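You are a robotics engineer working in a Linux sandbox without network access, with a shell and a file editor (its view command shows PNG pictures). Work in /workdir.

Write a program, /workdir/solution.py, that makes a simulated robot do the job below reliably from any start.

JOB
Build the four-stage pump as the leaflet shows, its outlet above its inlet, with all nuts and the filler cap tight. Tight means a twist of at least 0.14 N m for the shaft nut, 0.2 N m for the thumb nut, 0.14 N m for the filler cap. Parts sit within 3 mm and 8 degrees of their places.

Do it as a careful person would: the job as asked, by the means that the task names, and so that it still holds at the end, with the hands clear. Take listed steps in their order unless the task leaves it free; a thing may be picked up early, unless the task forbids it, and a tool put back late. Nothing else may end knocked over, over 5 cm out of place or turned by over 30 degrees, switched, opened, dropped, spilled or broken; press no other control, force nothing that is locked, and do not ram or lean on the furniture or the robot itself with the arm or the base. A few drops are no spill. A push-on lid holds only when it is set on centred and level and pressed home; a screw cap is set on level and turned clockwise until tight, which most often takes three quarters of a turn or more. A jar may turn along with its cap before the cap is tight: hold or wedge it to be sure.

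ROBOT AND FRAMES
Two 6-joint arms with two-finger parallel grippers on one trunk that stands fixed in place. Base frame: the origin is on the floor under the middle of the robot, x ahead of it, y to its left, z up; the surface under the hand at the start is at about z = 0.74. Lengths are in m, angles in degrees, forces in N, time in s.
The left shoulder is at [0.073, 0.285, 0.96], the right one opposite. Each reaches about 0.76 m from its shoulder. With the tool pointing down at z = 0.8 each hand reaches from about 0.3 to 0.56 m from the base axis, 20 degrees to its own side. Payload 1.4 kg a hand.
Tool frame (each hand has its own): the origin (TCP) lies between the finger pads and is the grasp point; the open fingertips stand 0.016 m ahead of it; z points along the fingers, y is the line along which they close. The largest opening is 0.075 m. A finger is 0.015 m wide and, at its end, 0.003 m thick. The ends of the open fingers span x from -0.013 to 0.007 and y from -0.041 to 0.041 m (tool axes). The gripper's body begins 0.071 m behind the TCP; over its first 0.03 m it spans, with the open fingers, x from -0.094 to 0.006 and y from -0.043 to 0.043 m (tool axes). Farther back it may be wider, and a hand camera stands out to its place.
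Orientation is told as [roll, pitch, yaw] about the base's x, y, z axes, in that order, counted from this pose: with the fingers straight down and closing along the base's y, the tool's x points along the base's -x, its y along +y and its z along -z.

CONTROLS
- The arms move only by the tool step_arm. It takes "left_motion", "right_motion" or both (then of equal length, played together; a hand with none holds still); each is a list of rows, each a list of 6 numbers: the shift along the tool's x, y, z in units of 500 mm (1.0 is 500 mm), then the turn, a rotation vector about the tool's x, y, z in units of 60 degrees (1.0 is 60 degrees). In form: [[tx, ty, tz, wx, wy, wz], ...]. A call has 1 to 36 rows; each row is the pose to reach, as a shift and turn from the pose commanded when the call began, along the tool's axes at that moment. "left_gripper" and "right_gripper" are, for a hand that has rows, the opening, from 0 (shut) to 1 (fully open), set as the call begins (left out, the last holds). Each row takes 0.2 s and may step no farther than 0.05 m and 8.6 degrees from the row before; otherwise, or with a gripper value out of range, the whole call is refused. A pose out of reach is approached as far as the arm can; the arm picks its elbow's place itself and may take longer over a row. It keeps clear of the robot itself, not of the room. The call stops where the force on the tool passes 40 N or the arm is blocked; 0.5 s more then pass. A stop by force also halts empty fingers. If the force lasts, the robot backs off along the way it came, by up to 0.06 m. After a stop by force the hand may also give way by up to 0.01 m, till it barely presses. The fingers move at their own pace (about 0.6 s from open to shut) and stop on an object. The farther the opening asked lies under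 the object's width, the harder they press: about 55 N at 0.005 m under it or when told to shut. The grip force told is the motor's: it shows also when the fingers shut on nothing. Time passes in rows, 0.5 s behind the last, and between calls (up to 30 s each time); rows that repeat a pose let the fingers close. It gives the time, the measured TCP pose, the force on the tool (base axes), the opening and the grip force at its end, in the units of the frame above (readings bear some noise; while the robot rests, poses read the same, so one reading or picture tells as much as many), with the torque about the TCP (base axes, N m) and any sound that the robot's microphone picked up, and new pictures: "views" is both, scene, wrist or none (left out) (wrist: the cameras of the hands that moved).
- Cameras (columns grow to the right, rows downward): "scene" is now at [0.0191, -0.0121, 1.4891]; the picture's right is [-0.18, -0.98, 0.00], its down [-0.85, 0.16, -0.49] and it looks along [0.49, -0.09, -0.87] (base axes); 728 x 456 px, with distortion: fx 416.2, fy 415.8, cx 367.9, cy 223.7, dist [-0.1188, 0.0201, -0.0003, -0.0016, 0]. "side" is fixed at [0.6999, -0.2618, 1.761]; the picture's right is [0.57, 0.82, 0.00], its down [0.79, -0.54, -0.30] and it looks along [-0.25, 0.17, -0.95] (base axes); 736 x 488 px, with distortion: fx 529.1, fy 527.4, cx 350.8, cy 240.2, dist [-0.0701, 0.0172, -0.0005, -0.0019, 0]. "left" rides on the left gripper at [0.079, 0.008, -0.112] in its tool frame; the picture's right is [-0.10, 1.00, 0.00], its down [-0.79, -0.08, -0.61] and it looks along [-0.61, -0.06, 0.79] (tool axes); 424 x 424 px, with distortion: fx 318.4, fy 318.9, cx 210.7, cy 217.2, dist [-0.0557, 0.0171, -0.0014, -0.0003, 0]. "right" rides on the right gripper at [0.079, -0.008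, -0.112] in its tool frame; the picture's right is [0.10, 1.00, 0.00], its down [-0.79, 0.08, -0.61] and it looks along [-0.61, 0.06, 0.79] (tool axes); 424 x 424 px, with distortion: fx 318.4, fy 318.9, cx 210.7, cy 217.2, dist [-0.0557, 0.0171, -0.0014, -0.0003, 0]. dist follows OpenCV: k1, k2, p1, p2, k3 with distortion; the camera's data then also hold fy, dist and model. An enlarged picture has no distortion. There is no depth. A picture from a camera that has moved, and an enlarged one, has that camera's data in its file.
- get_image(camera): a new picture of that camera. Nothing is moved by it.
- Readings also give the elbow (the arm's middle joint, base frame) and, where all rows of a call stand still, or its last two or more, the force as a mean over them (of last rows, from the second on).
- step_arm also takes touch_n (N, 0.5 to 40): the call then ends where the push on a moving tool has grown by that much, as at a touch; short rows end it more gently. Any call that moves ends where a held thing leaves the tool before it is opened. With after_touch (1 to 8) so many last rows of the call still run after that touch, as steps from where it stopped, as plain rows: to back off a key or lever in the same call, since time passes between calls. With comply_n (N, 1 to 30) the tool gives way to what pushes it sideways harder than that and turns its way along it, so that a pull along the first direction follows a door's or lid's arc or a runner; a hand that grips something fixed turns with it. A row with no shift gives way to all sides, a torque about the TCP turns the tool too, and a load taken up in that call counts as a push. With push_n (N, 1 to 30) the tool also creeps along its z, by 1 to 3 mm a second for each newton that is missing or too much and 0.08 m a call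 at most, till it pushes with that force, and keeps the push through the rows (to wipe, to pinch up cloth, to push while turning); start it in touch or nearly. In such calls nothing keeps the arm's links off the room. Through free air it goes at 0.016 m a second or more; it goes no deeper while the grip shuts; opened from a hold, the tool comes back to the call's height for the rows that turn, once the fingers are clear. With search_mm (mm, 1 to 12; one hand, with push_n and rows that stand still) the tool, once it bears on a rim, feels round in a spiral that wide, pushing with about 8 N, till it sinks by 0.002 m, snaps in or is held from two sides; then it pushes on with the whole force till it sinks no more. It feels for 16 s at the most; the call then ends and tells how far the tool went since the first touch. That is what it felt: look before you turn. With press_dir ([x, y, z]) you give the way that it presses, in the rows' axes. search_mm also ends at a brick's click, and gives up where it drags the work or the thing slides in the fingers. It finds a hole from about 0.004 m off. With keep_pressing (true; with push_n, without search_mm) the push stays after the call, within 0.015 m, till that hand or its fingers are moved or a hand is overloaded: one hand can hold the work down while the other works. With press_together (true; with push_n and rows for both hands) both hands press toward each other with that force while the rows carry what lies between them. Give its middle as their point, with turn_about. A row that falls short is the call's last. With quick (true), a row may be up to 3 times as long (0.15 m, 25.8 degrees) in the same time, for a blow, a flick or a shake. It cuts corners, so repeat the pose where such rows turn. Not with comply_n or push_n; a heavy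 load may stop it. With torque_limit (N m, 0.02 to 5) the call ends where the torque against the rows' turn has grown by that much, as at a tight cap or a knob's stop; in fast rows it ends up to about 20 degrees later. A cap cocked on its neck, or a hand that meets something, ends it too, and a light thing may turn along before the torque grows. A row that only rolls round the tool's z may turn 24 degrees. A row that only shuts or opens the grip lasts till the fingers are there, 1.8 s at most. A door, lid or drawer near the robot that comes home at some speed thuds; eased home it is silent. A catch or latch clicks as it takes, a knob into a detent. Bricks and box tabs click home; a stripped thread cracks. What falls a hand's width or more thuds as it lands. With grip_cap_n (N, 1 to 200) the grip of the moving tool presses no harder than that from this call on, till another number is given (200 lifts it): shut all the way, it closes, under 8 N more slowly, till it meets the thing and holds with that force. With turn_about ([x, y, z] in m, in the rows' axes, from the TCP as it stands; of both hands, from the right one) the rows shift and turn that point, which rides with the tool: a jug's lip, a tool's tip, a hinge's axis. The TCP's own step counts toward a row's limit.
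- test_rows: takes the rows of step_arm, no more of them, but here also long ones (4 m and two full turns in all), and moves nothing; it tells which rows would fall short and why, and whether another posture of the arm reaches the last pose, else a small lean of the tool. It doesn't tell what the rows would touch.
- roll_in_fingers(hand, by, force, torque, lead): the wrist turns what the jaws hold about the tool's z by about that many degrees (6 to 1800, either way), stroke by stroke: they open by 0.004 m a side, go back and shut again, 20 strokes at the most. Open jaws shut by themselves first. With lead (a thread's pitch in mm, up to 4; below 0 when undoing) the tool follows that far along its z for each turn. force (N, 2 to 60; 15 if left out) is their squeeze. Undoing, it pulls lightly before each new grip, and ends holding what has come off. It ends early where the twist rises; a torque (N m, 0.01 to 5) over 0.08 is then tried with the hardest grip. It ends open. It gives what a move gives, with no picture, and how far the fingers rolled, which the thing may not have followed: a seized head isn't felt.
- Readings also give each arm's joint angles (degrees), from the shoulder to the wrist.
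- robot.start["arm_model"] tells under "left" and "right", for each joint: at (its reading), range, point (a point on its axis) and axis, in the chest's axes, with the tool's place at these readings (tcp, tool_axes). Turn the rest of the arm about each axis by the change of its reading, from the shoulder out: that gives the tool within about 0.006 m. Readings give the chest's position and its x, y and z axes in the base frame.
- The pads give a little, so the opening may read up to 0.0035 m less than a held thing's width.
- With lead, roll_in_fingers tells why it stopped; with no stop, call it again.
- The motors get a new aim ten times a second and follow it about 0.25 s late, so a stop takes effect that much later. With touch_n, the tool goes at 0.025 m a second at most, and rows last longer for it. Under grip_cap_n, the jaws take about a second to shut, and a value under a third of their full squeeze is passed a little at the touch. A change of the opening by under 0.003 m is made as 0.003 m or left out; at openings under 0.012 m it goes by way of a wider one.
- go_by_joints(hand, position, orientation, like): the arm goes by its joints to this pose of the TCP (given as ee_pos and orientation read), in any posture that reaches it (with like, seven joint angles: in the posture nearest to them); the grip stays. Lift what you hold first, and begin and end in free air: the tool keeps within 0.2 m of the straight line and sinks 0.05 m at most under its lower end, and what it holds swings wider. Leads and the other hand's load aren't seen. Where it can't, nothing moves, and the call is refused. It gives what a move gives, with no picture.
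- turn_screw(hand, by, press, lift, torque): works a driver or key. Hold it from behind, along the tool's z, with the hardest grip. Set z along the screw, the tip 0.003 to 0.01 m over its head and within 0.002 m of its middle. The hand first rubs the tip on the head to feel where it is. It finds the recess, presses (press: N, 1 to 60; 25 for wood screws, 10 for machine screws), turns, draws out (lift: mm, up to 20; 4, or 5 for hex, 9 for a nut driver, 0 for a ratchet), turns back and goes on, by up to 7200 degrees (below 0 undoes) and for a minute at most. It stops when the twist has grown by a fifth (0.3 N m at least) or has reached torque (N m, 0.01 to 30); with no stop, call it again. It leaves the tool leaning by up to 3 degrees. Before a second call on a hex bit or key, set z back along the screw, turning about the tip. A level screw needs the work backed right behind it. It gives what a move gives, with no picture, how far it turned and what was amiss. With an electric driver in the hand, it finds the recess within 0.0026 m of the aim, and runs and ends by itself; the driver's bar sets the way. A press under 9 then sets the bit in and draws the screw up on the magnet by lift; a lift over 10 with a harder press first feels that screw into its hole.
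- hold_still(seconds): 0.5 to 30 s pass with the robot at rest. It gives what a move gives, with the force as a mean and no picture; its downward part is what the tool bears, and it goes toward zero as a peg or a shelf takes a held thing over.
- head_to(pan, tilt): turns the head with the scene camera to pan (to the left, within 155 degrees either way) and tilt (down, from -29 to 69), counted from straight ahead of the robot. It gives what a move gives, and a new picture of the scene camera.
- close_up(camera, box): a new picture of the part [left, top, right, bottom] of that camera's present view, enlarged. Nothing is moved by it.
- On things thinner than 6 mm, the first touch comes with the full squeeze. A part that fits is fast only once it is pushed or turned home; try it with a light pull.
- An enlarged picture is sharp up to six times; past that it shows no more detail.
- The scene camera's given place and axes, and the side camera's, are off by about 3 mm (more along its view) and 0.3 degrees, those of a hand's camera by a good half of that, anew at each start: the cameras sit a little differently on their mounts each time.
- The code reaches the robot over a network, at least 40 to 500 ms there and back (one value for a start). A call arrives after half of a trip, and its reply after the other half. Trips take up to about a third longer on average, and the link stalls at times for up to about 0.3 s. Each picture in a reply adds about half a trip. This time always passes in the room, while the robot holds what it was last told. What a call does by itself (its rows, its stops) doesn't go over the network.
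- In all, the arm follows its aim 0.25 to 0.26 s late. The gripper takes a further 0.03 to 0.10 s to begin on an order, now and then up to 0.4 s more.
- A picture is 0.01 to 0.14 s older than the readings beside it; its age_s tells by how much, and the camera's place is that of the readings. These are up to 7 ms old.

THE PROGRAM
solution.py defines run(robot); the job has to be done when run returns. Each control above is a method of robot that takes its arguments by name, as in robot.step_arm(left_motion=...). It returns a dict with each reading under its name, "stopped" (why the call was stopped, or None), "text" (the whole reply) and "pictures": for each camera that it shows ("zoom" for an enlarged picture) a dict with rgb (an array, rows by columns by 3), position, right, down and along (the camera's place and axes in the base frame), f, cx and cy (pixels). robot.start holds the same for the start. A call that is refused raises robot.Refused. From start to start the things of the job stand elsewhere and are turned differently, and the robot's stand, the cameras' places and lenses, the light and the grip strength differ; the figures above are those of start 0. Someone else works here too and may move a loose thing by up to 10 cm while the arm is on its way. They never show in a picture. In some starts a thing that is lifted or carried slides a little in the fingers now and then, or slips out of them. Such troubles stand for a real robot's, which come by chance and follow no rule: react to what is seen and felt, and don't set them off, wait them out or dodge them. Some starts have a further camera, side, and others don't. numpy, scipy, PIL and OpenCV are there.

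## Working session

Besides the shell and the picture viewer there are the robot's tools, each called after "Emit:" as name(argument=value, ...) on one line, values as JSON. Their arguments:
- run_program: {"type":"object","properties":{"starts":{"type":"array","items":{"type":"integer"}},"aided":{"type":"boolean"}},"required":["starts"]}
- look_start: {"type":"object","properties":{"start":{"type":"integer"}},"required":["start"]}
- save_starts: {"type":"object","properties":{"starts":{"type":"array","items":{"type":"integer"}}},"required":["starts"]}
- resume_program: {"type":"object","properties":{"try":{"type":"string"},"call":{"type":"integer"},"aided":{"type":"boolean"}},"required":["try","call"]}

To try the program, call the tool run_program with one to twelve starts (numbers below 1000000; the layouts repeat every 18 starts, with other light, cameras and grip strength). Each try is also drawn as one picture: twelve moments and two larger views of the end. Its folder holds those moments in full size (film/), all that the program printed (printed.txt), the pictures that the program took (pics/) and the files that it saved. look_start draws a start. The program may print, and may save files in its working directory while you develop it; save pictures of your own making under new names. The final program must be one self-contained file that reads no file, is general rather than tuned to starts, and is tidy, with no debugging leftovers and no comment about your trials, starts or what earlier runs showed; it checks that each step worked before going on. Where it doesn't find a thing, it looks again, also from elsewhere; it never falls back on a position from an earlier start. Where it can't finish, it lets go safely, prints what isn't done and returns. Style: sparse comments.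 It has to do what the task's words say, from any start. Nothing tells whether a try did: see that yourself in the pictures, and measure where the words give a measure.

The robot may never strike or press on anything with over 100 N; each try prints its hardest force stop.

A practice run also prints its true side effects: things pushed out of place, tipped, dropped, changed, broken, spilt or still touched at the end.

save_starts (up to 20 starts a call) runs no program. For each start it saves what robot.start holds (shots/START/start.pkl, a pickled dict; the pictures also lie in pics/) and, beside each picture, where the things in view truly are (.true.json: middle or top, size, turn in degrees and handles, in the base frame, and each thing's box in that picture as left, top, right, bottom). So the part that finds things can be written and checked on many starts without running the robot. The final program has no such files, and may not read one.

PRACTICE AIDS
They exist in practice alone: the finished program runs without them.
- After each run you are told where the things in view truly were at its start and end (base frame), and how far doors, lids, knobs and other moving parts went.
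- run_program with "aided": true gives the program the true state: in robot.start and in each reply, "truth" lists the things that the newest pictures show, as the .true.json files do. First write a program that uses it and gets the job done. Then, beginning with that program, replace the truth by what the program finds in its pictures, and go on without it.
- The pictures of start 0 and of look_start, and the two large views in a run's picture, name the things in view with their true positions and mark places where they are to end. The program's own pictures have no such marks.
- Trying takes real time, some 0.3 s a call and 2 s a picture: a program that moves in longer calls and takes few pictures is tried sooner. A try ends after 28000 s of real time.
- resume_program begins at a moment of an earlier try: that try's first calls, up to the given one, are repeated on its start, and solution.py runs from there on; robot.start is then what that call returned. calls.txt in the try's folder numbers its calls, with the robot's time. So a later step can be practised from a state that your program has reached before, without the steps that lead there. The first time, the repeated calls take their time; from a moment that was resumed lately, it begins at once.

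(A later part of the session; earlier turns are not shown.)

```bash
cd /workdir; cat src/f_job.py; cat dev/harness.py dev/common.py dev/lib.py dev/build.sh dev/v.py dev/l.sh
```

```text
# ---------------------------------------------------------------- the job

def step(name, seat, entry=PUMP.shaft_top, y=0.0, yaw=None, torque=None):
    """A part's place: the height of its foot when seated and when it first meets its post."""
    return SimpleNamespace(name=name, seat=seat * MM, entry=entry * MM, y=y * MM, yaw=yaw, torque=torque)


STAGE = 24
STEPS = [step("seal", 47.3)]
for stage in range(3):
    STEPS += [step("impeller", 58 + STAGE * stage, yaw=30), step("sleeve", 70 + STAGE * stage), step("diffuser", 53 + STAGE * stage)]
STEPS += [step("impeller", 130, yaw=30), step("shaft nut", 142, torque=0.14), step("diffuser", 125, 157),
          step("head", 149, PUMP.rod_top - HEAD.ear_low, yaw=0)]
STEPS += [step("collar", 172.65, PUMP.rod_top, y) for y in (PUMP.rod_y, -PUMP.rod_y)]
STEPS += [step("thumb nut", 180.65, PUMP.rod_top, y, torque=0.2) for y in (PUMP.rod_y, -PUMP.rod_y)]
STEPS += [step("cap", 179, 189, torque=0.14)]

LEANS = np.arange(20, 56, 2.5)[:, None]
TURNS = np.arange(-60, 61, 5.0)
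HOVER = 0.01


def widened(cov, shift, turn):
    return np.linalg.cholesky(cov + slack(shift, turn) ** 2)


class Job:
    def __init__(self, robot):
        self.robot = robot
        self.arms = [Arm(robot, hand) for hand in ("left", "right")]
        self.bench = None

    # ------------------------------------------------------------ getting about

    def go(self, arm, goal, without=None, **options):
        """Moves to a posture by the shortest way that is clear."""
        def with_lifts(q):
            p, R = arm.pose(q)
            back = unit((arm.link.base - p) * [1, 1, 0])
            along = -unit(R[:, 2] * [1, 1, 0] - R[:, 0] * [1, 1, 0])
            shifts = [0.05 * UP, 0.05 * along + 0.01 * UP, 0.07 * (along + UP), 0.12 * UP,
                      0.12 * back + (1.02 - p[2]) * UP, (1.06 - p[2]) * UP]
            return [q] + [lifted for lifted in (arm.nearest(p + shift, R) for shift in shifts) if arm.link.margin(lifted) > 0]

        load = arm.held and arm.held.balls()
        routes = [np.array([arm.q, a, b, goal]) for a in with_lifts(arm.q) for b in with_lifts(goal)]
        routes.sort(key=lambda route: np.linalg.norm(np.diff(route, axis=0) * [2, 2, 2, 1, 1, 0.5], axis=1).sum())
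        best, spare = None, -np.inf
        for route in routes:
            p, R = arm.pose(resampled(route, 3 * (0.5 - 0.5 * np.cos(np.linspace(0, np.pi, 70)))))
            gap = self.bench.clearance(p, R, arm.width, without, load)
            ends = [gap[k] - 0.002 + 0.15 * np.linalg.norm(p - p[k], axis=1) for k in (0, -1)]
            room = (gap - np.minimum(np.minimum(*ends), 0.025)).min()
            if room > spare:
                best, spare = route, room
            if spare >= 0:
                break
        log("go", arm.hand, "spare %.1f" % (spare * 1e3), "route", [k for k, r in enumerate(routes) if r is best])
        if not arm.follow(best[1:], **options):
            raise Trouble("the arm was stopped: %s" % arm.reply["stopped"])

    def park(self, arm):
        if np.abs(arm.q - arm.home).max() > 5 * DEG:
            self.go(arm, arm.home, speed=0.24)

    def view_from(self, arm, target, distance, turn=0.0, lean=25.0, roll=0.0):
        """Moves the hand's camera to where it sees the target past the fingers."""
        extra = np.stack(np.meshgrid([0, -12, 12, -25, 25], [0, 8, 16, 26], [0, 0.03, 0.06, 0.1, 0.15]), -1).reshape(-1, 3)
        R = leaning(bearing(target - arm.link.base) + turn + extra[:, 0], lean + extra[:, 1]) @ about(2, roll * DEG)
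        p = target - R @ arm.mount[1] @ unit(np.array([0, -0.3, 1])) * (distance + extra[:, 2:]) - R @ arm.mount[0]
        cost = self.bench.strain(arm, p, R, arm.width, least=0.02) + np.abs(extra) @ [0.02, 0.04, 10]
        if not np.isfinite(cost.min()):
            raise Trouble("there is no place to look from")
        self.go(arm, arm.angles(p[cost.argmin()], R[cost.argmin()]))

    # ------------------------------------------------------------ looking

    def calibrate(self, arm):
        bench = self.bench
        for turn, lean, distance, roll in ((0, 25, 0.32, 0), (-25, 40, 0.26, 0), (25, 20, 0.26, 0), (30, 45, 0.26, 12),
                                           (-25, 15, 0.28, -12), (0, 35, 0.22, 0)):
            self.view_from(arm, bench.at(0, 0.04), distance, turn, lean, roll)
            view = arm.look(box_points(bench.at(0, 0.09), [0.09, 0.1, 0.11]))
            fit = search_model(view, bench.edges(), bench.t, bench.R, arm.uncertainty(bench.t))
            if fit.score > 0.4:
                arm.learn(view, fit, bench.t, bench.R)
            log("calib", arm.hand, "%.2f" % fit.score, (fit.t - bench.t) * 1e3)
        ok = arm.find_fingers()
        log("fingers", ok, arm.finger_shift * 1e3, arm.errors[:6] / DEG)

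    def sight(self, arm, part, cov=None):
        """Measures a loose part with the hand's camera."""
        period = part.size.period
        if cov is None:
            B = arm.uncertainty(part.t)
            B, yaws = widened(B @ B.T, [4, 4, 1], [0.3, 0.3, 5]), np.arange(0, period, 10) if period < 360 else [0]
        else:
            B, yaws = widened(cov, 0.9, [0.4, 0.4, 1]), [0]
        view = arm.look(part.outline(0.012 if cov is None else 0.005))
        fit = max((fit_model(view, part_edges(part.name), part.t, about(2, yaw * DEG) @ part.R, B) for yaw in yaws),
                  key=lambda fit: fit.score)
        log("sight", part.name, "%.2f" % fit.score, (fit.t - part.t) * 1e3, rotvec(fit.R) / DEG)
        keep("sight", view, name=part.name, t=fit.t, Rt=fit.R, score=fit.score)
        if fit.score < 0.35:
            raise Trouble("the %s is not where it was" % part.name)
        part.t, part.R = fit.t, upright(fit.R) @ fit.R
        return fit.cov

    def see_held(self, arm):
        """Measures how the part lies in the fingers."""
        held = arm.held
        p, R = arm.pose()
        view = arm.look(p + held.outline(0.006) @ R.T)
        p, R = arm.pose()
        B = np.kron(np.eye(2), R) @ slack([1.0, 0.5, 1.0], [1, 3, 1])
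        fit = search_model(view, part_edges(held.name), p + R @ held.t, R @ held.R, B, 0.4, 6)
        t, axes = (fit.t - p) @ R, R.T @ fit.R
        log("held", held.name, "%.2f" % fit.score, (t - held.t) * 1e3, rotvec(axes @ held.R.T) / DEG)
        keep("held", view, name=held.name, t=fit.t, Rt=fit.R, score=fit.score)
        if fit.score > 0.3:
            held.t, held.R = t, axes
        return fit.score > 0.3

    def see_pump(self, arm, height):
        """The pump's pose as this arm finds it from where it is."""
        bench = self.bench
        view = arm.look(box_points(bench.at(0, height), [0.03, 0.06, 0.07]))
        if arm.held:
            p, R = arm.pose()
            view.cover(p + arm.held.outline(0.001) @ R.T)
        B = arm.uncertainty(bench.t)
        fit = search_model(view, bench.edges(), bench.t, bench.R, widened(B @ B.T, 0.7, 0.1), 0.45, 4)
        log("pump", "%.2f" % fit.score, (fit.t + fit.R[:, 2] * height - bench.at(0, height)) * 1e3, rotvec(fit.R @ bench.R.T) / DEG)
        keep("pump", view, t=fit.t, Rt=fit.R, score=fit.score, built=[(b.name, b.t, b.R) for b in bench.built], bench=(bench.t, bench.R))
        return view, (fit if fit.score > 0.35 else Fit(bench.t, bench.R))

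    # ------------------------------------------------------------ planning

    def pick_costs(self, arm, part):
        headings = bearing(part.t - arm.link.base) + TURNS
        p, R = grasp_pose(part.name, part.t, headings, LEANS)
        cost = self.bench.strain(arm, p, R, part.size.opening, part)
        cost[arm.margin(p + (part.size.height + 0.005) * UP, R) < 0.5] += 4
        return headings, cost + (TURNS / 50) ** 2

    def place_costs(self, arm, place, headings):
        """Cost of each lean and heading at the pump, and the height down to which the hand can take the part."""
        size, bench = KINDS[place.name], self.bench
        heights = np.linspace(place.entry + HOVER, place.seat, 9)
        cost, lowest = 0.0, np.full((len(LEANS), len(headings)), np.inf)
        going = np.ones(lowest.shape, bool)
        for z in heights:
            strain = np.full(lowest.shape, np.inf)
            p, R = grasp_pose(place.name, bench.at(place.y, z), headings, LEANS)
            strain[going] = bench.strain(arm, p[going], R[going], size.opening)
            needed = z > place.entry - 0.035
            going &= strain < (np.inf if needed else 3)
            lowest[going] = z
            if needed:
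                cost = np.maximum(cost, strain)
        return cost + (lowest - place.seat) * 60 + (wrap(headings - bench.yaw) / 40) ** 2, lowest

    def plan(self, part, place, arms=None):
        """The arm, lean and headings with which a part goes from where it lies to its place."""
        best = SimpleNamespace(cost=np.inf)
        for arm in arms or self.arms:
            picks, pick_cost = self.pick_costs(arm, part)
            if not np.isfinite(pick_cost.min()):
                continue
            places = bearing(self.bench.t - arm.link.base) + TURNS
            allowed = np.zeros((len(picks), len(places)))
            if place.yaw is not None:
                turn = self.bench.yaw + place.yaw - part.yaw
                places += wrap(picks[0] + turn - places[0], 5)
                allowed[np.abs(wrap(places - picks[:, None] - turn, part.size.period)) > 1] = np.inf
            place_cost, lowest = self.place_costs(arm, place, places)
            cost = pick_cost[:, :, None] + place_cost[:, None, :] + allowed + (LEANS[..., None] - 20) / 40
            i, j, k = np.unravel_index(cost.argmin(), cost.shape)
            if cost[i, j, k] < best.cost:
                best = SimpleNamespace(cost=cost[i, j, k], arm=arm, lean=LEANS[i, 0], pick=picks[j], place=places[k],
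                                       lowest=lowest[i, k])
        return best

    # ------------------------------------------------------------ handling

    def hover(self, arm, part, heading, lean):
        p, R = grasp_pose(part.name, part.t, heading, lean)
        self.go(arm, arm.nearest(p + (part.size.height + 0.035) * UP, R), grip=0.075)
        return self.sight(arm, part)

    def pick(self, arm, part, heading, lean, cov):
        size = part.size
        p, R = grasp_pose(part.name, part.t, heading, lean)
        self.go(arm, arm.nearest(p + (size.height - size.tips + 0.008) * UP, R), speed=0.08, grip=size.opening)
        self.sight(arm, part, cov)
        p, R = grasp_pose(part.name, part.t, heading, lean)
        arm.settle(*arm.pose(arm.nearest(p + (size.height - size.tips + 0.004) * UP, R)), within=0.0015)
        arm.straight(p, R, speed=0.04)
        miss = arm.settle(p, R)
        arm.grip(2 * size.waist - 0.008)
        log("gripped", part.name, "miss %.1f" % (miss * 1e3), "width %.1f" % (arm.width * 1e3), (arm.pose()[0] - p) * 1e3, arm.force)
        p, R = arm.pose()
        if abs(arm.width - 2 * size.waist + 0.001) > 0.004:
            raise Trouble("the fingers missed the %s" % part.name)
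        t = (part.t - p) @ R
        arm.held = Part(part.name, t * [1, 0, 1], R.T @ part.R)
        self.bench.loose.remove(part)
        arm.follow(arm.nearest(p + 0.025 * UP, R), speed=0.06)

    def carrying(self, arm, t, heading, yaw=None):
        """The tool's pose that has the held part upright at t."""
        held = arm.held
        R = leaning(heading, np.arctan2(-held.R[0, 2], -held.R[2, 2]) / DEG)
        R = upright(R @ held.R) @ R
        if yaw is not None:
            R = about(2, wrap(yaw - bearing((R @ held.R)[:, 0]), held.size.period) * DEG) @ R
        return t - R @ held.t, R

    def line_up(self, arm, place, heading):
        """Brings the held part right over its post; gives the tool's pose for each height of the part."""
        pump = Fit(self.bench.t, self.bench.R)

        def pose_at(z, turn=0.0):
            yaw = None if place.yaw is None else bearing(pump.R[:, 0]) + place.yaw
            return self.carrying(arm, pump.t + pump.R @ [0, place.y, z], heading + turn, yaw)

        self.go(arm, arm.angles(*pose_at(place.entry + HOVER)))
        self.see_held(arm)
        _, pump = self.see_pump(arm, place.entry - 0.02)
        arm.straight(*pose_at(place.entry + 0.004), speed=0.03)
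        miss = arm.settle(*pose_at(place.entry + 0.004))
        log("lined up %.1f" % (miss * 1e3))
        self.see_held(arm)
        _, pump = self.see_pump(arm, place.entry - 0.02)
        return pose_at

    def lower(self, arm, pose_at, heights):
        """Lowers the part step by step; tells how far it hangs above the last height tried."""
        for z in heights:
            p, R = pose_at(z)
            arm.straight(p, R, speed=0.03)
            lag = arm.pose()[0] - p
            log("lower %.1f" % (z * 1e3), lag * 1e3, arm.force, arm.reply["stopped"], sounds(arm))
            if lag[2] > 0.0035:
                break
        return z + lag[2]

    def let_go(self, arm):
        arm.grip(arm.held.size.opening)
        log("let go", sounds(arm))
        arm.held = None

    def seated(self, arm, place):
        """Height of the part's foot on its post, and its pose there."""
        bench = self.bench
        self.view_from(arm, bench.at(place.y, place.seat + 0.02), 0.2, lean=30)
        _, pump = self.see_pump(arm, place.seat + 0.03)
        part = Part(place.name, pump.t + pump.R @ [0, place.y, place.seat], pump.R @ about(2, (place.yaw or 0) * DEG))
        view = arm.look(part.outline(0.012))
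        fit = fit_model(view, bench.edges_of(part), part.t, part.R, slack([0.6, 0.6, 3], [1, 1, 3]))
        t = (fit.t - pump.t) @ pump.R
        log("seated", place.name, "%.2f" % fit.score, t * 1e3, rotvec(fit.R) / DEG)
        keep("seated", view, name=place.name, t=fit.t, Rt=fit.R, score=fit.score)
        return t[2]

    def fetch(self, place):
        plans = [(self.plan(part, step_without_yaw(place)), part) for part in self.bench.loose if part.name == place.name]
        plan, part = min(plans, key=lambda pair: pair[0].cost)
        if not np.isfinite(plan.cost):
            raise Trouble("no way for the %s" % place.name)
        arm = plan.arm
        for other in self.arms:
            if other is not arm:
                self.park(other)
        cov = self.hover(arm, part, plan.pick, plan.lean)
        plan = self.plan(part, place, [arm])
        log("plan", place.name, arm.hand, {k: round(float(v), 3) for k, v in vars(plan).items() if k != "arm"})
        self.pick(arm, part, plan.pick, plan.lean, cov)
        return plan

    def slide_on(self, place):
        plan = self.fetch(place)
        arm = plan.arm
        pose_at = self.line_up(arm, place, plan.place)
        heights = [z for z in place.entry - np.array([0.003, 0.01, 0.017, 0.024, 0.04, 0.06, 0.08]) if z > plan.lowest + 0.003]
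        self.lower(arm, pose_at, heights + [plan.lowest])
        self.let_go(arm)
        self.seated(arm, place)
        self.bench.built.append(Part(place.name, self.bench.at(place.y, place.seat), self.bench.R @ about(2, (place.yaw or 0) * DEG)))


def step_without_yaw(place):
    return SimpleNamespace(**{**vars(place), "yaw": None})


# ===== dev harness =====
import pickle, time, sys, traceback, io
np.set_printoptions(precision=2, suppress=True, linewidth=200)
RAW = []; KEPT = []; CALLS = [0]; CKPT = {}; LOG = []; CLOCK = [0]
def keep(tag, view, **k):
    d = dict(tag=tag, png=cv2.imencode('.png', view.rgb)[1], p=view.p, R=view.R, f=view.f, c=view.c, call=CALLS[0], mask=cv2.imencode('.png', view.mask)[1]); d.update(k); KEPT.append(d)
def log(*a):
    LOG.append('%4d %5.0f ' % (CALLS[0], CLOCK[0]) + ' '.join(str(x) for x in a))
def sounds(arm):
    return ''
class Proxy:
    def __init__(s, robot): s._r = robot; s.start = robot.start; s.Refused = robot.Refused; s.truth = robot.start.get('truth'); s.seen = set()
    def __getattr__(s, name):
        f = getattr(s._r, name)
        def call(**k):
            CALLS[0] += 1
            r = f(**k)
            RAW.append((CALLS[0], name, {k: v for k, v in r.items() if k not in ('pictures', 'text', 'truth')}, {k: (v['position'], v['right'], v['down'], v['along']) for k, v in r.get('pictures', {}).items()}))
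            CLOCK[0] = r.get('clock', CLOCK[0])
            if r.get('truth'): s.truth = r['truth']
            extra = [l for l in r['text'].split('\n') if not l.startswith(('clock', 'left_', 'right_', 'left joints', 'right joints', 'chest', 'head pan')) and l.strip()]
            if name != 'close_up' and (extra or r.get('stopped')): log('   >>', name, r.get('stopped'), ' | '.join(extra)[:300])
            return r
        return call
class _P(pickle.Pickler):
    def persistent_id(s, o):
        if isinstance(o, Proxy): return 'robot'
        if isinstance(o, type) and globals().get(o.__name__) is o and o is not SimpleNamespace: return o.__name__
def checkpoint(tag, state):
    b = io.BytesIO(); _P(b).dump(state); CKPT[tag] = (CALLS[0], b.getvalue()); log('CHECKPOINT', tag, CALLS[0])
def restore(run, tag, robot):
    n, b = pickle.load(open(f'/workdir/runs/{run}/ckpt.pkl', 'rb'))[tag]
    class U(pickle.Unpickler):
        def persistent_load(s, k): return robot if k == 'robot' else globals()[k]
    CALLS[0] = n
    return U(io.BytesIO(b)).load()
def run(robot):
    t0 = time.time()
    try: main(Proxy(robot))
    except Exception:
        log(traceback.format_exc()); print(traceback.format_exc()[-500:])
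    pickle.dump(KEPT, open('kept.pkl', 'wb')); pickle.dump(MOVES, open('moves.pkl', 'wb')); pickle.dump(RAW, open('raw.pkl', 'wb')); pickle.dump(CKPT, open('ckpt.pkl', 'wb')); open('log.txt', 'w').write('\n'.join(LOG) + '\n')
    print('calls', CALLS[0], 'real %.0f' % (time.time() - t0), 'cpu %.0f' % time.process_time())
MOVES = []
_follow = Arm.follow
def _logged(self, path, **k):
    before = (self.aim, self.q); r = _follow(self, path, **k)
    MOVES.append((CALLS[0], self.hand, before[0], before[1], np.atleast_2d(path)[-1], self.aim, self.q, k.get('speed', .2), k.get('keep', 1), self.held and self.held.name))
    return r
Arm.follow = _logged

KIND = {'shaft seal': 'seal', 'shaft sleeve': 'sleeve', 'rod collar': 'collar', 'outlet head': 'head'}
def setup(robot):
    job = Job(robot)
    for a in job.arms: a.jump(a.home)
    scene = View(robot.head_to(pan=0, tilt=56)['pictures']['scene'])
    hsv=cv2.cvtColor(scene.rgb,cv2.COLOR_RGB2HSV)
    m=((hsv[...,0]>65)&(hsv[...,0]<95)&(hsv[...,1]>90)&(hsv[...,2]>30)).astype(np.uint8)
    m=cv2.morphologyEx(m,cv2.MORPH_CLOSE,np.ones((5,5)))
    n,l,st,ce=cv2.connectedComponentsWithStats(m)
    b=scene.on_level(ce[1+np.argmax(st[1:,4])],0.762)+[0.008,0.002,0]; b[2]=0.74
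    v = View(robot.close_up(camera='scene', box=scene.box_round(box_points(b + 0.07 * UP, [.07, .09, .1])))['pictures']['zoom'])
    f = search_model(v, base_edges, b, EYE, slack([7, 7, .1], [0.02, 0.02, 2])); log('pump', f.t * 1e3, rotvec(f.R) / DEG, f.score)
    t = f.t; b = job.bench = Bench(f.t, f.R)
    off = t - [np.round((t[0] - .49) / .05) * .05 + .49, np.round(t[1] / .05) * .05, t[2]]
    for x in robot.start['truth']: b.loose.append(Part(KIND.get(x['name'], x['name']), np.array(x['centre'][:2] + [x['foot_top_z'][0]]) + off, about(2, (x['yaw'] + 90 * (x['name'] == 'outlet head')) * DEG)))
    g = lambda n: [p.t for p in b.loose if p.name == n]; d = (g('shaft nut')[0] - g('seal')[0]) / 4; c = g('collar')[0]; d[2] = 0
    b.loose += [Part('thumb nut', c + 2 * d), Part('thumb nut', c + 3 * d), Part('cap', c + 4 * d)]
    m = (c + g('shaft nut')[0]) / 2; b.tray = [[m[0], m[1], .14, .06, bearing(d), 0, .752]]
    for a in job.arms: job.calibrate(a); job.park(a)
    return job
def nut_z(job, arm, place, z):
    view, pump = job.see_pump(arm, z)
    part = Part(place.name, pump.t + pump.R @ [0, place.y, z], pump.R)
    view = arm.look(part.outline(0.008))
    fit = max((fit_model(view, part_edges(part.name), part.t, about(2, y * DEG), slack([0.5, 0.5, 2], [1, 1, 3])) for y in np.arange(0, part.size.period, 6)), key=lambda f: f.score)
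    t = (fit.t - pump.t) @ pump.R
    keep('nut', view, name=place.name, t=fit.t, Rt=fit.R, score=fit.score)
    log('NUT %.2f' % fit.score, t * 1e3, rotvec(fit.R) / DEG)
    return t[2]
import glob, pickle, sys, time
for f in sorted(glob.glob('/workdir/src/*.py')): exec(compile(open(f).read(), f, 'exec'))
np.set_printoptions(precision=4, suppress=True, linewidth=200)
def as_view(d):
    v = View(dict(position=d['p'], right=d['R'][:, 0], down=d['R'][:, 1], along=d['R'][:, 2], f=d['f'][0], fy=d['f'][1], cx=d['c'][0], cy=d['c'][1], rgb=cv2.imdecode(d['png'], 1)))
    v.mask = cv2.imdecode(d['mask'], 0); v.d = d
    return v
def kept(pattern, tag=None):
    out = []
    for f in sorted(glob.glob(f'/workdir/runs/{pattern}/kept.pkl')):
        for d in pickle.load(open(f, 'rb')):
            d['run'] = f.split('/')[-2]
            if tag is None or d['tag'] == tag or (isinstance(tag, tuple) and d['tag'] in tag): out.append(d)
    return out
def drawn(v, *models, scale=1, gamma=1, label=None):
    im = cv2.resize((255 * (v.rgb / 255.) ** gamma).astype(np.uint8), None, fx=scale, fy=scale, interpolation=cv2.INTER_CUBIC if scale >= 1 else cv2.INTER_AREA)
    for k, (model, t, R) in enumerate(models):
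        cam = v.seen_from(t, R); E = model(cam[0]); E = E[v.shows(E[:, :3], cam)]
        for q in v.pixel(E[:, :3], cam): cv2.circle(im, tuple(np.round(((q + .5) * scale - .5) * 16).astype(int)), 16, [(255, 255, 0), (255, 0, 255), (0, 255, 255)][k % 3], -1, cv2.LINE_AA, 4)
    if label: cv2.putText(im, label, (3, 13), 0, .45, (0, 0, 0), 3); cv2.putText(im, label, (3, 13), 0, .45, (255, 255, 255), 1)
    return im
def show(ims, cols, out='/tmp/m.png'):
    h = max(i.shape[0] for i in ims); w = max(i.shape[1] for i in ims); rows = -(-len(ims) // cols)
    W = np.zeros((rows * h, cols * w, 3), np.uint8)
    for k, i in enumerate(ims): W[k // cols * h:k // cols * h + i.shape[0], k % cols * w:k % cols * w + i.shape[1]] = i
    cv2.imwrite(out, W[:, :, ::-1])

# ---- bundle fit of dimensions
_unhidden = unhidden
class Replay:
    mode = None; keep = None
def unhidden(E, eye, *a, **k):
    if Replay.mode == 'play': return E[Replay.keep]
    tagged = _unhidden(np.c_[E, np.arange(len(E))], eye, *a, **k)
    Replay.keep = tagged[:, -1].astype(int)
    return tagged[:, :-1]
def bundle(items, get, put, sigma, spans=(6, 5, 4, 3, 3, 3), shared=True):
    """items: dicts v, model, t, R, B (twist prior about t0,R0), group"""
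    x0 = get().copy(); x = x0.copy(); n = len(x)
    for it in items: it.setdefault('t0', it['t']); it.setdefault('R0', it['R'])
    for span in spans:
        H = np.diag(1 / sigma ** 2); g = (x0 - x) / sigma ** 2; back = []; allr = []
        for it in items:
            v = it['v']; cam = v.seen_from(it['t'], it['R']); Replay.mode = None; put(x)
            E = it['model'](cam[0]); ok = v.shows(E[:, :3], cam); E = E[ok]
            u, nr, tg = edge_pixels(v, E, cam); off, st = find_steps(v, E, u, nr, tg, span + 1)
            j = np.argmax(st / (st.max(1, keepdims=True) + 1e-6) / (1 + (off / span * 2) ** 2), 1); i = np.arange(len(j)); r = off[i, j]
            w = st[i, j] / (st[i, j] + .02) / (1 + (r / (span / 3)) ** 2) ** 2 / 1.0
            Replay.mode = 'play'; J = np.zeros((len(E), n))
            for k in range(n):
                y = x.copy(); y[k] += sigma[k] * 1e-3; put(y); E2 = it['model'](cam[0])
                if len(E2) == len(ok): J[:, k] = ((v.pixel(E2[ok, :3], cam) - u) * nr).sum(1) / (sigma[k] * 1e-3)
            Replay.mode = None
            A = np.einsum('ni,nij->nj', nr, pixel_motion(v, E[:, :3], it['t'], it['R']))
            P = np.linalg.inv(it['B'] @ it['B'].T); e = np.r_[it['t0'] - it['t'], rotvec(it['R0'] @ it['R'].T)]
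            Haa = np.linalg.inv((A * w[:, None]).T @ A + P); Hax = (A * w[:, None]).T @ J; ga = A.T @ (w * r) + P @ e
            H += (J * w[:, None]).T @ J - Hax.T @ Haa @ Hax; g += J.T @ (w * r) - Hax.T @ Haa @ ga; back.append((Haa, Hax, ga)); allr.append(r); it['r'] = r
        dx = np.linalg.solve(H, g); x = x + dx
        for it, (Haa, Hax, ga) in zip(items, back): it['t'], it['R'] = twisted(it['t'], it['R'], Haa @ (ga - Hax @ dx))
        r = np.abs(np.concatenate(allr)); print('  span', span, 'median %.2f' % np.median(r), 'within 1px %.2f' % (r < 1).mean())
    put(x); return x, np.sqrt(np.diag(np.linalg.inv(H)))
def ns_access(ns, fixed=(), sig={}, default=1.5):
    keys = list(vars(ns))
    def put(x):
        for k, v in zip(keys, x): setattr(ns, k, float(v))
    return (lambda: np.array([getattr(ns, k) for k in keys], float)), put, np.array([1e-3 if k in fixed else sig.get(k, default) for k in keys]), keys
def turned_access(kind):
    rims, walls, knurl = TURNED[kind]; slots = [(r, k) for r in rims for k in (0, 1)] + [(w, 0) for w in walls] + ([(knurl, 1)] if knurl else [])
    def put(x):
        for (o, k), v in zip(slots, x): o[k] = round(float(v), 6)
    sig = np.full(len(slots), .4)
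    if knurl: sig[-1] = .01
    return (lambda: np.array([o[k] for o, k in slots], float)), put, sig
KIND = {'shaft seal': 'seal', 'shaft sleeve': 'sleeve', 'rod collar': 'collar', 'outlet head': 'head'}
def multi_yaw(v, model, t, B, yaws):
    return max((fit_model(v, model, t, about(2, y * DEG), B, count=2) for y in yaws), key=lambda f: f.score)
import json
PUMPS={0:(0.495,-0.05),1:(.495,0),11:(.495,0),6:(.495,.05),15:(.495,.05),2:(.495,.05),13:(.495,.05),4:(.495,.1),10:(.495,.1),12:(.495,.1),3:(.495,.1),5:(.495,.15),16:(.495,.15),7:(.395,.15),14:(.545,0),9:(.545,.05),8:(.595,.05),17:(.595,.1)}
def layout(i):
    s=pickle.load(open(f'/workdir/shots/{i}/start.pkl','rb')); th=json.load(open(f'/workdir/shots/{i}/pics/000_scene.true.json'))['things']
    b=Bench(np.r_[PUMPS[i],.74]-[.005,0,0],EYE)
    for x in th: b.loose.append(Part(KIND.get(x['name'],x['name']),x['centre'][:2]+[x['foot_top_z'][0]],about(2,(x['yaw']+90*(x['name']=='outlet head'))*DEG)))
    g=lambda n:[p.t for p in b.loose if p.name==n]; d=(g('shaft nut')[0]-g('seal')[0])/4; c=g('collar')[0]
    b.loose+=[Part('thumb nut',c+2*d),Part('thumb nut',c+3*d),Part('cap',c+4*d)]
    m=(c+g('shaft nut')[0])/2; b.tray=[[m[0],m[1],.14,.06,bearing(d),0,.752]]
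    return s,b
def log(*a): pass
def keep(*a, **k): pass
class Fake:
    def __init__(s, start): s.start = start
def offline(i):
    s, b = layout(i); job = Job(Fake(s)); job.bench = b
    return job
#!/bin/sh
cd /workdir; cat src/*.py dev/harness.py "$@" > solution.py; python3 -c "import ast;ast.parse(open('solution.py').read())"
# usage: v.py run tags [from call] [to call] [scale] [cols]
exec(open('/workdir/dev/lib.py').read())
a=sys.argv; lo=int(a[3]) if len(a)>3 else 0; hi=int(a[4]) if len(a)>4 else 1e9; sc=float(a[5]) if len(a)>5 else .7
ims=[]
for d in kept(a[1],tuple(a[2].split(','))):
    if not lo<=d['call']<=hi: continue
    v=as_view(d); ms=[]
    if 'built' in d:
        b=Bench(*d['bench']); b.built=[Part(*x) for x in d['built']]; ms=[(b.edges(),d['t'],d['Rt'])]
    elif 'name' in d: ms=[(part_edges(d['name']),d['t'],d['Rt'])]
    im=drawn(v,*ms,scale=sc,gamma=.8)
    if im.shape[0]==im.shape[1]: im=im[::-1,::-1].copy()
    lab='%d %s %s %.2f'%(d['call'],d['tag'],d.get('name',''),d.get('score',0))
    cv2.putText(im,lab,(3,13),0,.45,(0,0,0),3); cv2.putText(im,lab,(3,13),0,.45,(255,255,255),1)
    ims.append(im)
show(ims,int(a[6]) if len(a)>6 else min(5,len(ims)))
#!/bin/sh
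d=$(ls -d /workdir/runs/*/ | tail -1); echo $d; grep -v " go " ${d}log.txt | grep -v "lower.* None" | cut -c1-${1:-200}
```

```bash
cd /workdir; ls runs/019_start0 runs/013_start0; tail -40 runs/019_start0/log.txt | cut -c1-220; ls /tmp/*.py; cat /tmp/p.py
```

```text
runs/013_start0:
calls.txt
ckpt.pkl
film
film.png
kept.pkl
log.txt
pics
printed.txt
solution.py

runs/019_start0:
calls.txt
ckpt.pkl
film
film.png
kept.pkl
log.txt
moves.pkl
pics
printed.txt
raw.pkl
solution.py
 470   618 CHECKPOINT 1 470
 471   623 stroke z 149.0 [ 4.22 -0.1  -1.72] [-0.3  -1.22  0.39] [-10.3  -8.3   0.7] [-0.05  0.    0.12] 0.0176
 474   630 CHECKPOINT 2 474
 475   635 stroke z 148.5 [ 4.32 -0.23  1.43] [-0.05 -1.33 -0.11] [-8.2 -6.5  0.2] [-0.06 -0.09  0.06] 0.0178
 478   640 pump 0.46 [ 1.61 -1.77 -0.51] [ 0.23 -0.03 -0.17]
 479   640 NUT 0.74 [  0.2   -0.5  148.28] [ 0.48 -0.   11.74]
 480   642 CHECKPOINT 3 480
 481   647 stroke z 147.8 [4.06 0.38 0.2 ] [-0.02 -1.31  0.8 ] [-3.4 -3.4  0.1] [-0.26  0.31  0.05] 0.0178
 484   654 CHECKPOINT 4 484
 485   659 stroke z 147.2 [4.25 0.38 1.12] [-0.04 -1.32  0.37] [ 1.2 -0.1  1.2] [ 0.07 -0.07  0.04] 0.0178
 488   666 CHECKPOINT 5 488
 489   670 stroke z 146.7 [4.22 0.42 0.04] [-0.01 -1.47  0.74] [7.  4.4 3. ] [-0.33  0.31  0.11] 0.0178
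 492   676 pump 0.43 [ 1.51 -1.27 -0.44] [ 0.24  0.   -0.15]
 493   676 NUT 0.73 [  0.24  -0.56 146.7 ] [ 0.56  0.06 23.93]
 494   678 CHECKPOINT 6 494
 495   683 stroke z 146.2 [4.07 0.55 0.44] [ 0.09 -1.41  0.58] [3.1 1.1 2.2] [-0.35  0.4   0.07] 0.0178
 498   690 CHECKPOINT 7 498
 499   694 stroke z 145.7 [3.82 1.01 0.1 ] [-0.1  -1.24  0.57] [-1.5 -1.2 -0.9] [-0.14  0.09  0.09] 0.0178
 502   701 CHECKPOINT 8 502
 503   706 stroke z 145.1 [ 4.44  0.79 -1.11] [-0.23 -1.24  0.6 ] [ 0.6 -0.3 -0.2] [-0.25  0.28 -0.06] 0.0176
 506   712 pump 0.45 [ 1.51 -1.74  0.17] [ 0.05 -0.01 -0.17]
 507   712 NUT 0.72 [  0.38  -0.6  144.53] [ 0.46  0.1  13.93]
 508   714 CHECKPOINT 9 508
 509   718 stroke z 144.0 [ 4.97 -0.52  0.99] [-0.31 -1.45  0.36] [-6.6 -5.4  0.4] [-0.09 -0.06  0.09] 0.0176
 512   726 CHECKPOINT 10 512
 513   731 stroke z 143.5 [ 5.31 -0.74 -0.32] [-0.37 -1.31  0.46] [-10.3  -8.3   0. ] [-0.11  0.05  0.03] 0.0176
 516   738 CHECKPOINT 11 516
 517   743 stroke z 143.0 [ 4.52  0.07 -0.93] [-0.24 -1.24  0.51] [-1.5 -1.2 -0.4] [-0.26  0.34  0.01] 0.0178
 520   748 pump 0.45 [ 1.66 -1.91 -0.72] [ 0.22  0.06 -0.14]
 521   748 NUT 0.71 [  0.03  -0.19 143.98] [0.5  0.21 0.39]
 522   751 CHECKPOINT 12 522
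 523   756 stroke z 143.5 [ 3.9   1.24 -0.76] [-0.22 -1.15  0.27] [11.4  7.8  2.6] [-0.21  0.31  0.08] 0.0176
 526   763 CHECKPOINT 13 526
 527   769 stroke z 142.9 [ 4.08  0.17 -0.23] [-0.35 -0.9   0.97] [-12.1  -9.1  -0.6] [ 0.05 -0.21  0.28] 0.0176
 530   777 CHECKPOINT 14 530
 531   778    >> step_arm stopped in row 3 (right hand): the torque grew by the amount asked; the commanded pose is now the measured one stopped in row 3 (right hand): the torque grew by the amount asked; the commanded p
 531   778 stroke z 142.4 [ 1.63  0.97 -0.11] [ -0.82  -0.67 135.12] [-3.2 -2.  -0.7] [ 0.04  0.03 -0.05] 0.0175
 531   778 CHECKPOINT stopped 531
 532   778 pump 0.44 [ 0.14 -0.84  1.16] [ 0.03 -0.04  0.01]
 533   778 NUT 0.39 [  0.23   0.03 141.25] [ 0.24 -0.36 19.01]
/tmp/a.py
/tmp/f.py
/tmp/main.py
/tmp/p.py
/tmp/t.py
/tmp/v.py
exec(open('/workdir/dev/lib.py').read())
for i in map(int,sys.argv[1:]):
    job=offline(i); b=job.bench; t0=time.time()
    print('layout',i,b.t)
    for place in STEPS:
        plans=[(job.plan(part,place),part) for part in b.loose if part.name==place.name]
        plan,part=min(plans,key=lambda p:p[0].cost)
        print('  %-10s'%place.name,part.t[:2], 'none' if not np.isfinite(plan.cost) else '%s cost %.1f lean %.1f pick %.0f place %.0f fall %.0f'%(plan.arm.hand,plan.cost,plan.lean,plan.pick,plan.place,(plan.lowest-place.seat)*1e3))
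        b.loose.remove(part); b.built.append(Part(place.name,b.at(place.y,place.seat)))
    print(time.time()-t0)
```

View /workdir/start0/pics/000_scene.png

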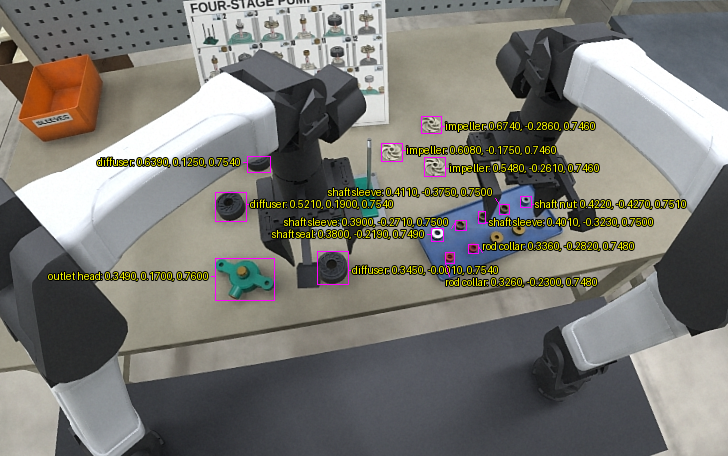

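```bash
cd /workdir; for r in 018 019; do echo "=== $r"; awk '/^def main/{p=1} p' runs/${r}_start0/solution.py; done; head -30 runs/018_start0/log.txt | cut -c1-200; for i in 0 5 8 17; do python3 /tmp/p.py $i; done
```

```text
=== 018
def main(robot):
    job, plan = restore('017_start0', 'nut', robot)
    arm = plan.arm; place = STEPS[11]
    pose_at = job.line_up(arm, place, 35)
    turns = np.arange(-90, 91, 5.)
    P = [pose_at(.145, t) for t in turns]
    log('strain', list(zip(turns + 35, job.bench.strain(arm, np.array([p[0] for p in P]), np.array([p[1] for p in P]), .03).round(1).tolist())))
    checkpoint('lined', (job, plan))
    z = job.lower(arm, pose_at, place.entry - np.array([0.002, 0.005, .008, .011, .014]))
    log('z', z, arm.pose()[0] - pose_at(z)[0])
    z = nut_z(job, arm, place, z)
    for k in range(6):
        arm.follow([arm.angles(*pose_at(z - .002, t)) for t in np.linspace(0, -50, 6)[1:]], spin=35)
        p, R = pose_at(z, -50); log('stroke', (arm.pose()[0] - p) * 1e3, rotvec(arm.pose()[1] @ R.T) / DEG, arm.force, arm.torque, arm.width)
        arm.grip(.028)
        arm.follow([arm.angles(*pose_at(z, t)) for t in np.linspace(-50, 0, 6)[1:]], spin=40)
        z = nut_z(job, arm, place, z)
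        arm.grip(.012); log('width', arm.width, arm.force, arm.torque)
=== 019
def main(robot):
    job, plan = restore('018_start0', 'lined', robot)
    arm = plan.arm; place = STEPS[11]
    _, pump = job.see_pump(arm, .14)
    pose_at = lambda z, turn=0: job.carrying(arm, pump.t + pump.R @ [0, place.y, z], 35 + turn)
    z = job.lower(arm, pose_at, place.entry - np.array([0.002, 0.005, .008, .011, .014])) + .0005
    a = 0
    for k in range(20):
        ok = arm.follow([arm.angles(*pose_at(z - .0015, t)) for t in np.linspace(a, -80, 16)[1:]], spin=40, torque_limit=.4)
        z = max(z - (a + 80) / 360 * .00125, .142); a = 70
        p, R = pose_at(z, -80); log('stroke z %.1f' % (z * 1e3), (arm.pose()[0] - p) * 1e3, rotvec(arm.pose()[1] @ R.T) / DEG, arm.force, arm.torque, arm.width)
        if not ok: break
        arm.grip(.028)
        arm.follow([arm.angles(*pose_at(z, t)) for t in np.linspace(-80, a, 16)[1:]], spin=42)
        if k % 3 == 0: z = nut_z(job, arm, place, z)
        arm.grip(.012)
        checkpoint(k, (job, plan, pump, z))
    checkpoint('stopped', (job, plan, pump, z))
    print(arm.reply['text'])
    nut_z(job, arm, place, z)
 444     0 go right spare 2.0 route [3]
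 446   582 held shaft nut 0.75 [-0.04 -0.01 -0.2 ] [ 0.5   0.15 -0.1 ]
 447   582 pump 0.61 [-0.52  0.94  0.33] [-0.07 -0.09  0.03]
 453   591 lined up 1.5
 454   591 held shaft nut 0.73 [ 0.05  0.   -0.05] [0.04 0.03 0.1 ]
 455   591 pump 0.60 [-0.38  0.13  0.49] [-0.03 -0.03 -0.02]
 455   591 strain [(np.float64(-55.0), 2.5), (np.float64(-50.0), 1.6), (np.float64(-45.0), 1.4), (np.float64(-40.0), 1.3), (np.float64(-35.0), 1.3), (np.float64(-30.0), 1.3), (np.float64(-25.0), 1.3),
 455   591 CHECKPOINT lined 455
 456   592 lower 152.4 [-0.11 -1.41 -0.34] [2.9 1.9 0. ] None 
 457   594 lower 149.4 [-0.63  0.22  0.2 ] [1.2 0.8 0.8] None 
 458   595 lower 146.4 [ 0.39 -1.72  3.04] [-8.3 -2.6 -1.4] None 
 459   596 lower 143.4 [-1.12  0.78  5.6 ] [0.5 0.4 4.3] None 
 459   596 z 0.14905159545849592 [-0.  0.  0.]
 460   596 pump 0.60 [-0.88  0.98 -0.11] [-0.06 -0.05  0.  ]
 461   596 NUT 0.68 [ -0.06   0.01 149.75] [0.09 0.05 4.28]
 462   599 stroke [ 0.39  1.74 -0.34] [ 0.23 -0.74  0.33] [-2.  -1.6 -1.1] [-0.23  0.17  0.05] 0.0178
 465   602 pump 0.59 [ 0.12 -1.37  0.16] [ 0.    0.01 -0.06]
 466   602 NUT 0.68 [ -0.29   0.18 149.95] [0.25 0.17 4.93]
 467   604 width 0.0181 [-4.4 -1.8  0.1] [-0.05 -0.13 -0.06]
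 468   607 stroke [ 0.61  1.35 -0.07] [-0.08 -0.44  0.18] [-8.5 -5.8  0.2] [ 0.13 -0.15  0.1 ] 0.0181
 471   611 pump 0.59 [ 0.13 -0.9   0.  ] [-0.03  0.01 -0.07]
 472   611 NUT 0.69 [ -0.29   0.16 149.56] [0.3  0.13 6.18]
 473   613 width 0.0179 [-1.5 -0.9 -0.4] [ 0.02  0.06 -0.05]
 474   615 stroke [-0.25  1.35 -1.13] [ 0.11 -0.3   0.33] [-3.5 -1.8 -1. ] [-0.21 -0.05  0.02] 0.0178
 477   618 pump 0.60 [ 0.32 -0.91  0.14] [ 0.   -0.04 -0.05]
 478   618 NUT 0.66 [ -0.19   0.1  149.48] [0.23 0.13 9.96]
 479   620 width 0.0179 [-6.  -2.6  0.4] [-0.08 -0.13 -0.04]
 480   623 stroke [ 0.88  0.96 -0.76] [ 0.11 -0.4   0.33] [-9.9 -6.9 -0.8] [-0.28  0.06  0.03] 0.0179
 483   627 pump 0.60 [ 0.14 -0.77  0.55] [-0.03 -0.03 -0.04]
 484   627 NUT 0.69 [ -0.2   -0.05 149.1 ] [ 0.2   0.05 10.52]
layout 0 [ 0.49 -0.05  0.74]
  seal       [ 0.38  -0.219] left cost 2.5 lean 50.0 pick -58 place 1 fall 15
  impeller   [ 0.608 -0.175] right cost 6.7 lean 20.0 pick 13 place 67 fall 53
  sleeve     [ 0.39  -0.271] right cost 2.3 lean 45.0 pick 5 place 0 fall 12
  diffuser   [ 0.345 -0.001] right cost 5.3 lean 22.5 pick 46 place 60 fall 42
  impeller   [ 0.548 -0.261] right cost 5.2 lean 22.5 pick 15 place 67 fall 21
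  sleeve     [ 0.401 -0.323] right cost 1.8 lean 30.0 pick -4 place 0 fall 9
  diffuser   [0.513 0.092] right cost 6.0 lean 27.5 pick 31 place 80 fall 11
  impeller   [ 0.589 -0.388] right cost 4.3 lean 20.0 pick -19 place 73 fall 7
  sleeve     [ 0.411 -0.375] right cost 1.4 lean 20.0 pick -12 place 0 fall 6
  diffuser   [0.521 0.19 ] left cost 3.9 lean 25.0 pick -13 place -59 fall 16
  impeller   [ 0.674 -0.286] right cost 5.7 lean 30.0 pick 6 place 60 fall 0
  shaft nut  [ 0.422 -0.427] right cost 2.9 lean 20.0 pick -19 place 0 fall 0
  diffuser   [0.639 0.125] left cost 3.4 lean 27.5 pick -17 place -54 fall 0
  head       [0.349 0.17 ] left cost 0.5 lean 35.0 pick -29 place 3 fall 0
  collar     [ 0.326 -0.23 ] left cost 5.5 lean 25.0 pick -63 place -59 fall 0
  collar     [ 0.336 -0.282] right cost 5.5 lean 20.0 pick 4 place 60 fall 0
  thumb nut  [ 0.347 -0.334] right cost 1.1 lean 25.0 pick -2 place 0 fall 0
  thumb nut  [ 0.3575 -0.386 ] right cost 1.1 lean 20.0 pick -26 place 0 fall 0
  cap        [ 0.368 -0.438] right cost 1.3 lean 20.0 pick -24 place 0 fall 0
4.280309438705444
layout 5 [0.49 0.15 0.74]
  seal       [ 0.381 -0.015] left cost 2.5 lean 50.0 pick -44 place 1 fall 15
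  impeller   [0.564 0.032] left cost 7.3 lean 22.5 pick -28 place -63 fall 53
  sleeve     [ 0.386 -0.067] left cost 2.4 lean 45.0 pick -48 place 1 fall 12
  diffuser   [0.394 0.425] left cost 5.3 lean 22.5 pick 21 place -59 fall 42
  impeller   [ 0.611 -0.045] right cost 7.5 lean 52.5 pick 25 place -0 fall 31
  sleeve     [ 0.396 -0.173] left cost 1.8 lean 30.0 pick -55 place 1 fall 9
  diffuser   [0.446 0.311] left cost 4.2 lean 22.5 pick 2 place -59 fall 22
  impeller   [0.641 0.141] left cost 6.9 lean 52.5 pick -50 place -0 fall 7
  sleeve     [ 0.391 -0.12 ] left cost 1.4 lean 20.0 pick -52 place 1 fall 6
  diffuser   [0.645 0.43 ] left cost 4.9 lean 27.5 pick 13 place -54 fall 24
  impeller   [0.637 0.034] none
  shaft nut  [ 0.401 -0.226] left cost 3.6 lean 32.5 pick -62 place 1 fall 0
  diffuser   [0.618 0.544] left cost 4.1 lean 30.0 pick 24 place -59 fall 0
  head       [0.331 0.226] none
  collar     [ 0.326 -0.02 ] left cost 5.4 lean 20.0 pick -50 place -59 fall 0
  collar     [ 0.331 -0.073] right cost 6.2 lean 37.5 pick 35 place 61 fall 0
  thumb nut  [ 0.336  -0.1255] left cost 0.8 lean 20.0 pick -62 place 1 fall 0
  thumb nut  [ 0.341  -0.1782] left cost 0.8 lean 20.0 pick -65 place 1 fall 0
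  cap        [ 0.346 -0.231] left cost 1.5 lean 27.5 pick -62 place 1 fall 0
3.995276689529419
layout 8 [0.59 0.05 0.74]
  seal       [ 0.527 -0.122] left cost 2.5 lean 50.0 pick -42 place -0 fall 15
  impeller   [ 0.481 -0.027] right cost 8.6 lean 52.5 pick 33 place -0 fall 53
  sleeve     [ 0.517 -0.281] right cost 2.3 lean 45.0 pick -3 place 3 fall 12
  diffuser   [0.429 0.116] left cost 8.5 lean 52.5 pick -26 place -0 fall 70
  impeller   [ 0.685 -0.139] none
  sleeve     [ 0.523 -0.175] left cost 2.0 lean 40.0 pick -46 place -0 fall 9
  diffuser   [0.712 0.402] left cost 7.0 lean 52.5 pick -1 place -0 fall 44
  impeller   [ 0.618 -0.243] none
  sleeve     [ 0.52  -0.228] right cost 2.2 lean 45.0 pick 4 place 3 fall 6
  diffuser   [0.659 0.218] left cost 5.5 lean 55.0 pick -18 place -0 fall 16
  impeller   [ 0.737 -0.278] none
  shaft nut  [ 0.514 -0.334] none
  diffuser   [0.573 0.336] left cost 4.5 lean 52.5 pick -16 place -0 fall 0
  head       [0.459 0.295] left cost 0.6 lean 37.5 pick 9 place -8 fall 0
  collar     [ 0.472 -0.119] left cost 6.0 lean 37.5 pick -45 place -60 fall 0
  collar     [ 0.469 -0.172] right cost 6.5 lean 45.0 pick 7 place 63 fall 0
  thumb nut  [ 0.4655 -0.225 ] left cost 1.3 lean 40.0 pick -57 place -0 fall 0
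  thumb nut  [ 0.4622 -0.278 ] right cost 1.6 lean 42.5 pick -2 place 3 fall 0
  cap        [ 0.459 -0.331] right cost 2.1 lean 47.5 pick -4 place 8 fall 0
2.142017364501953
layout 17 [0.59 0.1  0.74]
  seal       [ 0.493 -0.044] left cost 2.5 lean 50.0 pick -28 place -1 fall 15
  impeller   [0.686 0.242] none
  sleeve     [ 0.487 -0.096] left cost 2.4 lean 45.0 pick -43 place -1 fall 12
  diffuser   [0.568 0.287] left cost 8.7 lean 52.5 pick -1 place -1 fall 70
  impeller   [ 0.623 -0.256] none
  sleeve     [ 0.481 -0.149] left cost 1.8 lean 30.0 pick -42 place -1 fall 9
  diffuser   [0.457 0.368] left cost 7.1 lean 52.5 pick 10 place -1 fall 44
  impeller   [ 0.611 -0.135] none
  sleeve     [ 0.475 -0.202] left cost 2.1 lean 37.5 pick -45 place -1 fall 6
  diffuser   [0.585 0.414] left cost 5.6 lean 55.0 pick 12 place -1 fall 16
  impeller   [ 0.757 -0.169] none
  shaft nut  [ 0.468 -0.254] none
  diffuser   [ 0.653 -0.042] left cost 6.3 lean 55.0 pick -20 place -1 fall 0
  head       [0.416 0.101] right cost 1.5 lean 55.0 pick 73 place 14 fall 0
  collar     [ 0.439 -0.037] left cost 5.9 lean 35.0 pick -42 place -61 fall 0
  collar     [ 0.433 -0.09 ] right cost 6.8 lean 50.0 pick 14 place 62 fall 0
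  thumb nut  [ 0.4265 -0.142 ] left cost 1.0 lean 27.5 pick -55 place -1 fall 0
  thumb nut  [ 0.4203 -0.1945] left cost 1.2 lean 37.5 pick -59 place -1 fall 0
  cap        [ 0.414 -0.247] left cost 1.7 lean 37.5 pick -57 place -1 fall 0
2.6102182865142822
```

```bash
cd /workdir; python3 - <<'E'
import cv2,glob,numpy as np
fs=sorted(glob.glob('runs/004_start*/pics/003_scene.png'))
print(fs)
ims=[cv2.imread(f) for f in fs[:4]]
print([i.shape for i in ims])
h=max(i.shape[0] for i in ims); w=max(i.shape[1] for i in ims)
W=np.zeros((2*h,2*w,3),np.uint8)
for k,i in enumerate(ims): W[k//2*h:k//2*h+i.shape[0],k%2*w:k%2*w+i.shape[1]]=i
cv2.imwrite('/tmp/m.png',W)
E
ls runs/004_start*/pics | head -30; ls -d runs/*
```

```text
['runs/004_start0/pics/003_scene.png', 'runs/004_start10/pics/003_scene.png', 'runs/004_start11/pics/003_scene.png', 'runs/004_start12/pics/003_scene.png', 'runs/004_start14/pics/003_scene.png', 'runs/004_start15/pics/003_scene.png', 'runs/004_start17/pics/003_scene.png', 'runs/004_start4/pics/003_scene.png', 'runs/004_start5/pics/003_scene.png', 'runs/004_start7/pics/003_scene.png', 'runs/004_start8/pics/003_scene.png', 'runs/004_start9/pics/003_scene.png']
[(456, 728, 3), (456, 728, 3), (456, 728, 3), (456, 728, 3)]
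runs/004_start0/pics:
000_left.json
000_left.png
000_right.json
000_right.png
000_scene.json
000_scene.png
000_side.json
000_side.png
003_scene.json
003_scene.png
004_zoom.json
004_zoom.png
005_zoom.json
005_zoom.png
006_zoom.json
006_zoom.png
007_zoom.json
007_zoom.png

runs/004_start10/pics:
000_left.json
000_left.png
000_right.json
000_right.png
000_scene.json
000_scene.png
000_side.json
000_side.png
003_scene.json
runs/002_start6
runs/003_start6
runs/004_start0
runs/004_start10
runs/004_start11
runs/004_start12
runs/004_start14
runs/004_start15
runs/004_start17
runs/004_start4
runs/004_start5
runs/004_start7
runs/004_start8
runs/004_start9
runs/005_start1
runs/005_start17
runs/005_start6
runs/006_start17
runs/006_start17_fit.pkl
runs/006_start6
runs/006_start6_fit.pkl
runs/007_start6
runs/008_start6
runs/009_start6
runs/010_start0
runs/010_start11
runs/010_start14
runs/010_start4
runs/010_start5
runs/011_start0
runs/011_start4
runs/012_start0
runs/013_start0
runs/014_start0
runs/015_start0
runs/016_start0
runs/017_start0
runs/018_start0
runs/019_start0
runs/020_start0
runs/021_start0
runs/021_start4
runs/021_start5
```

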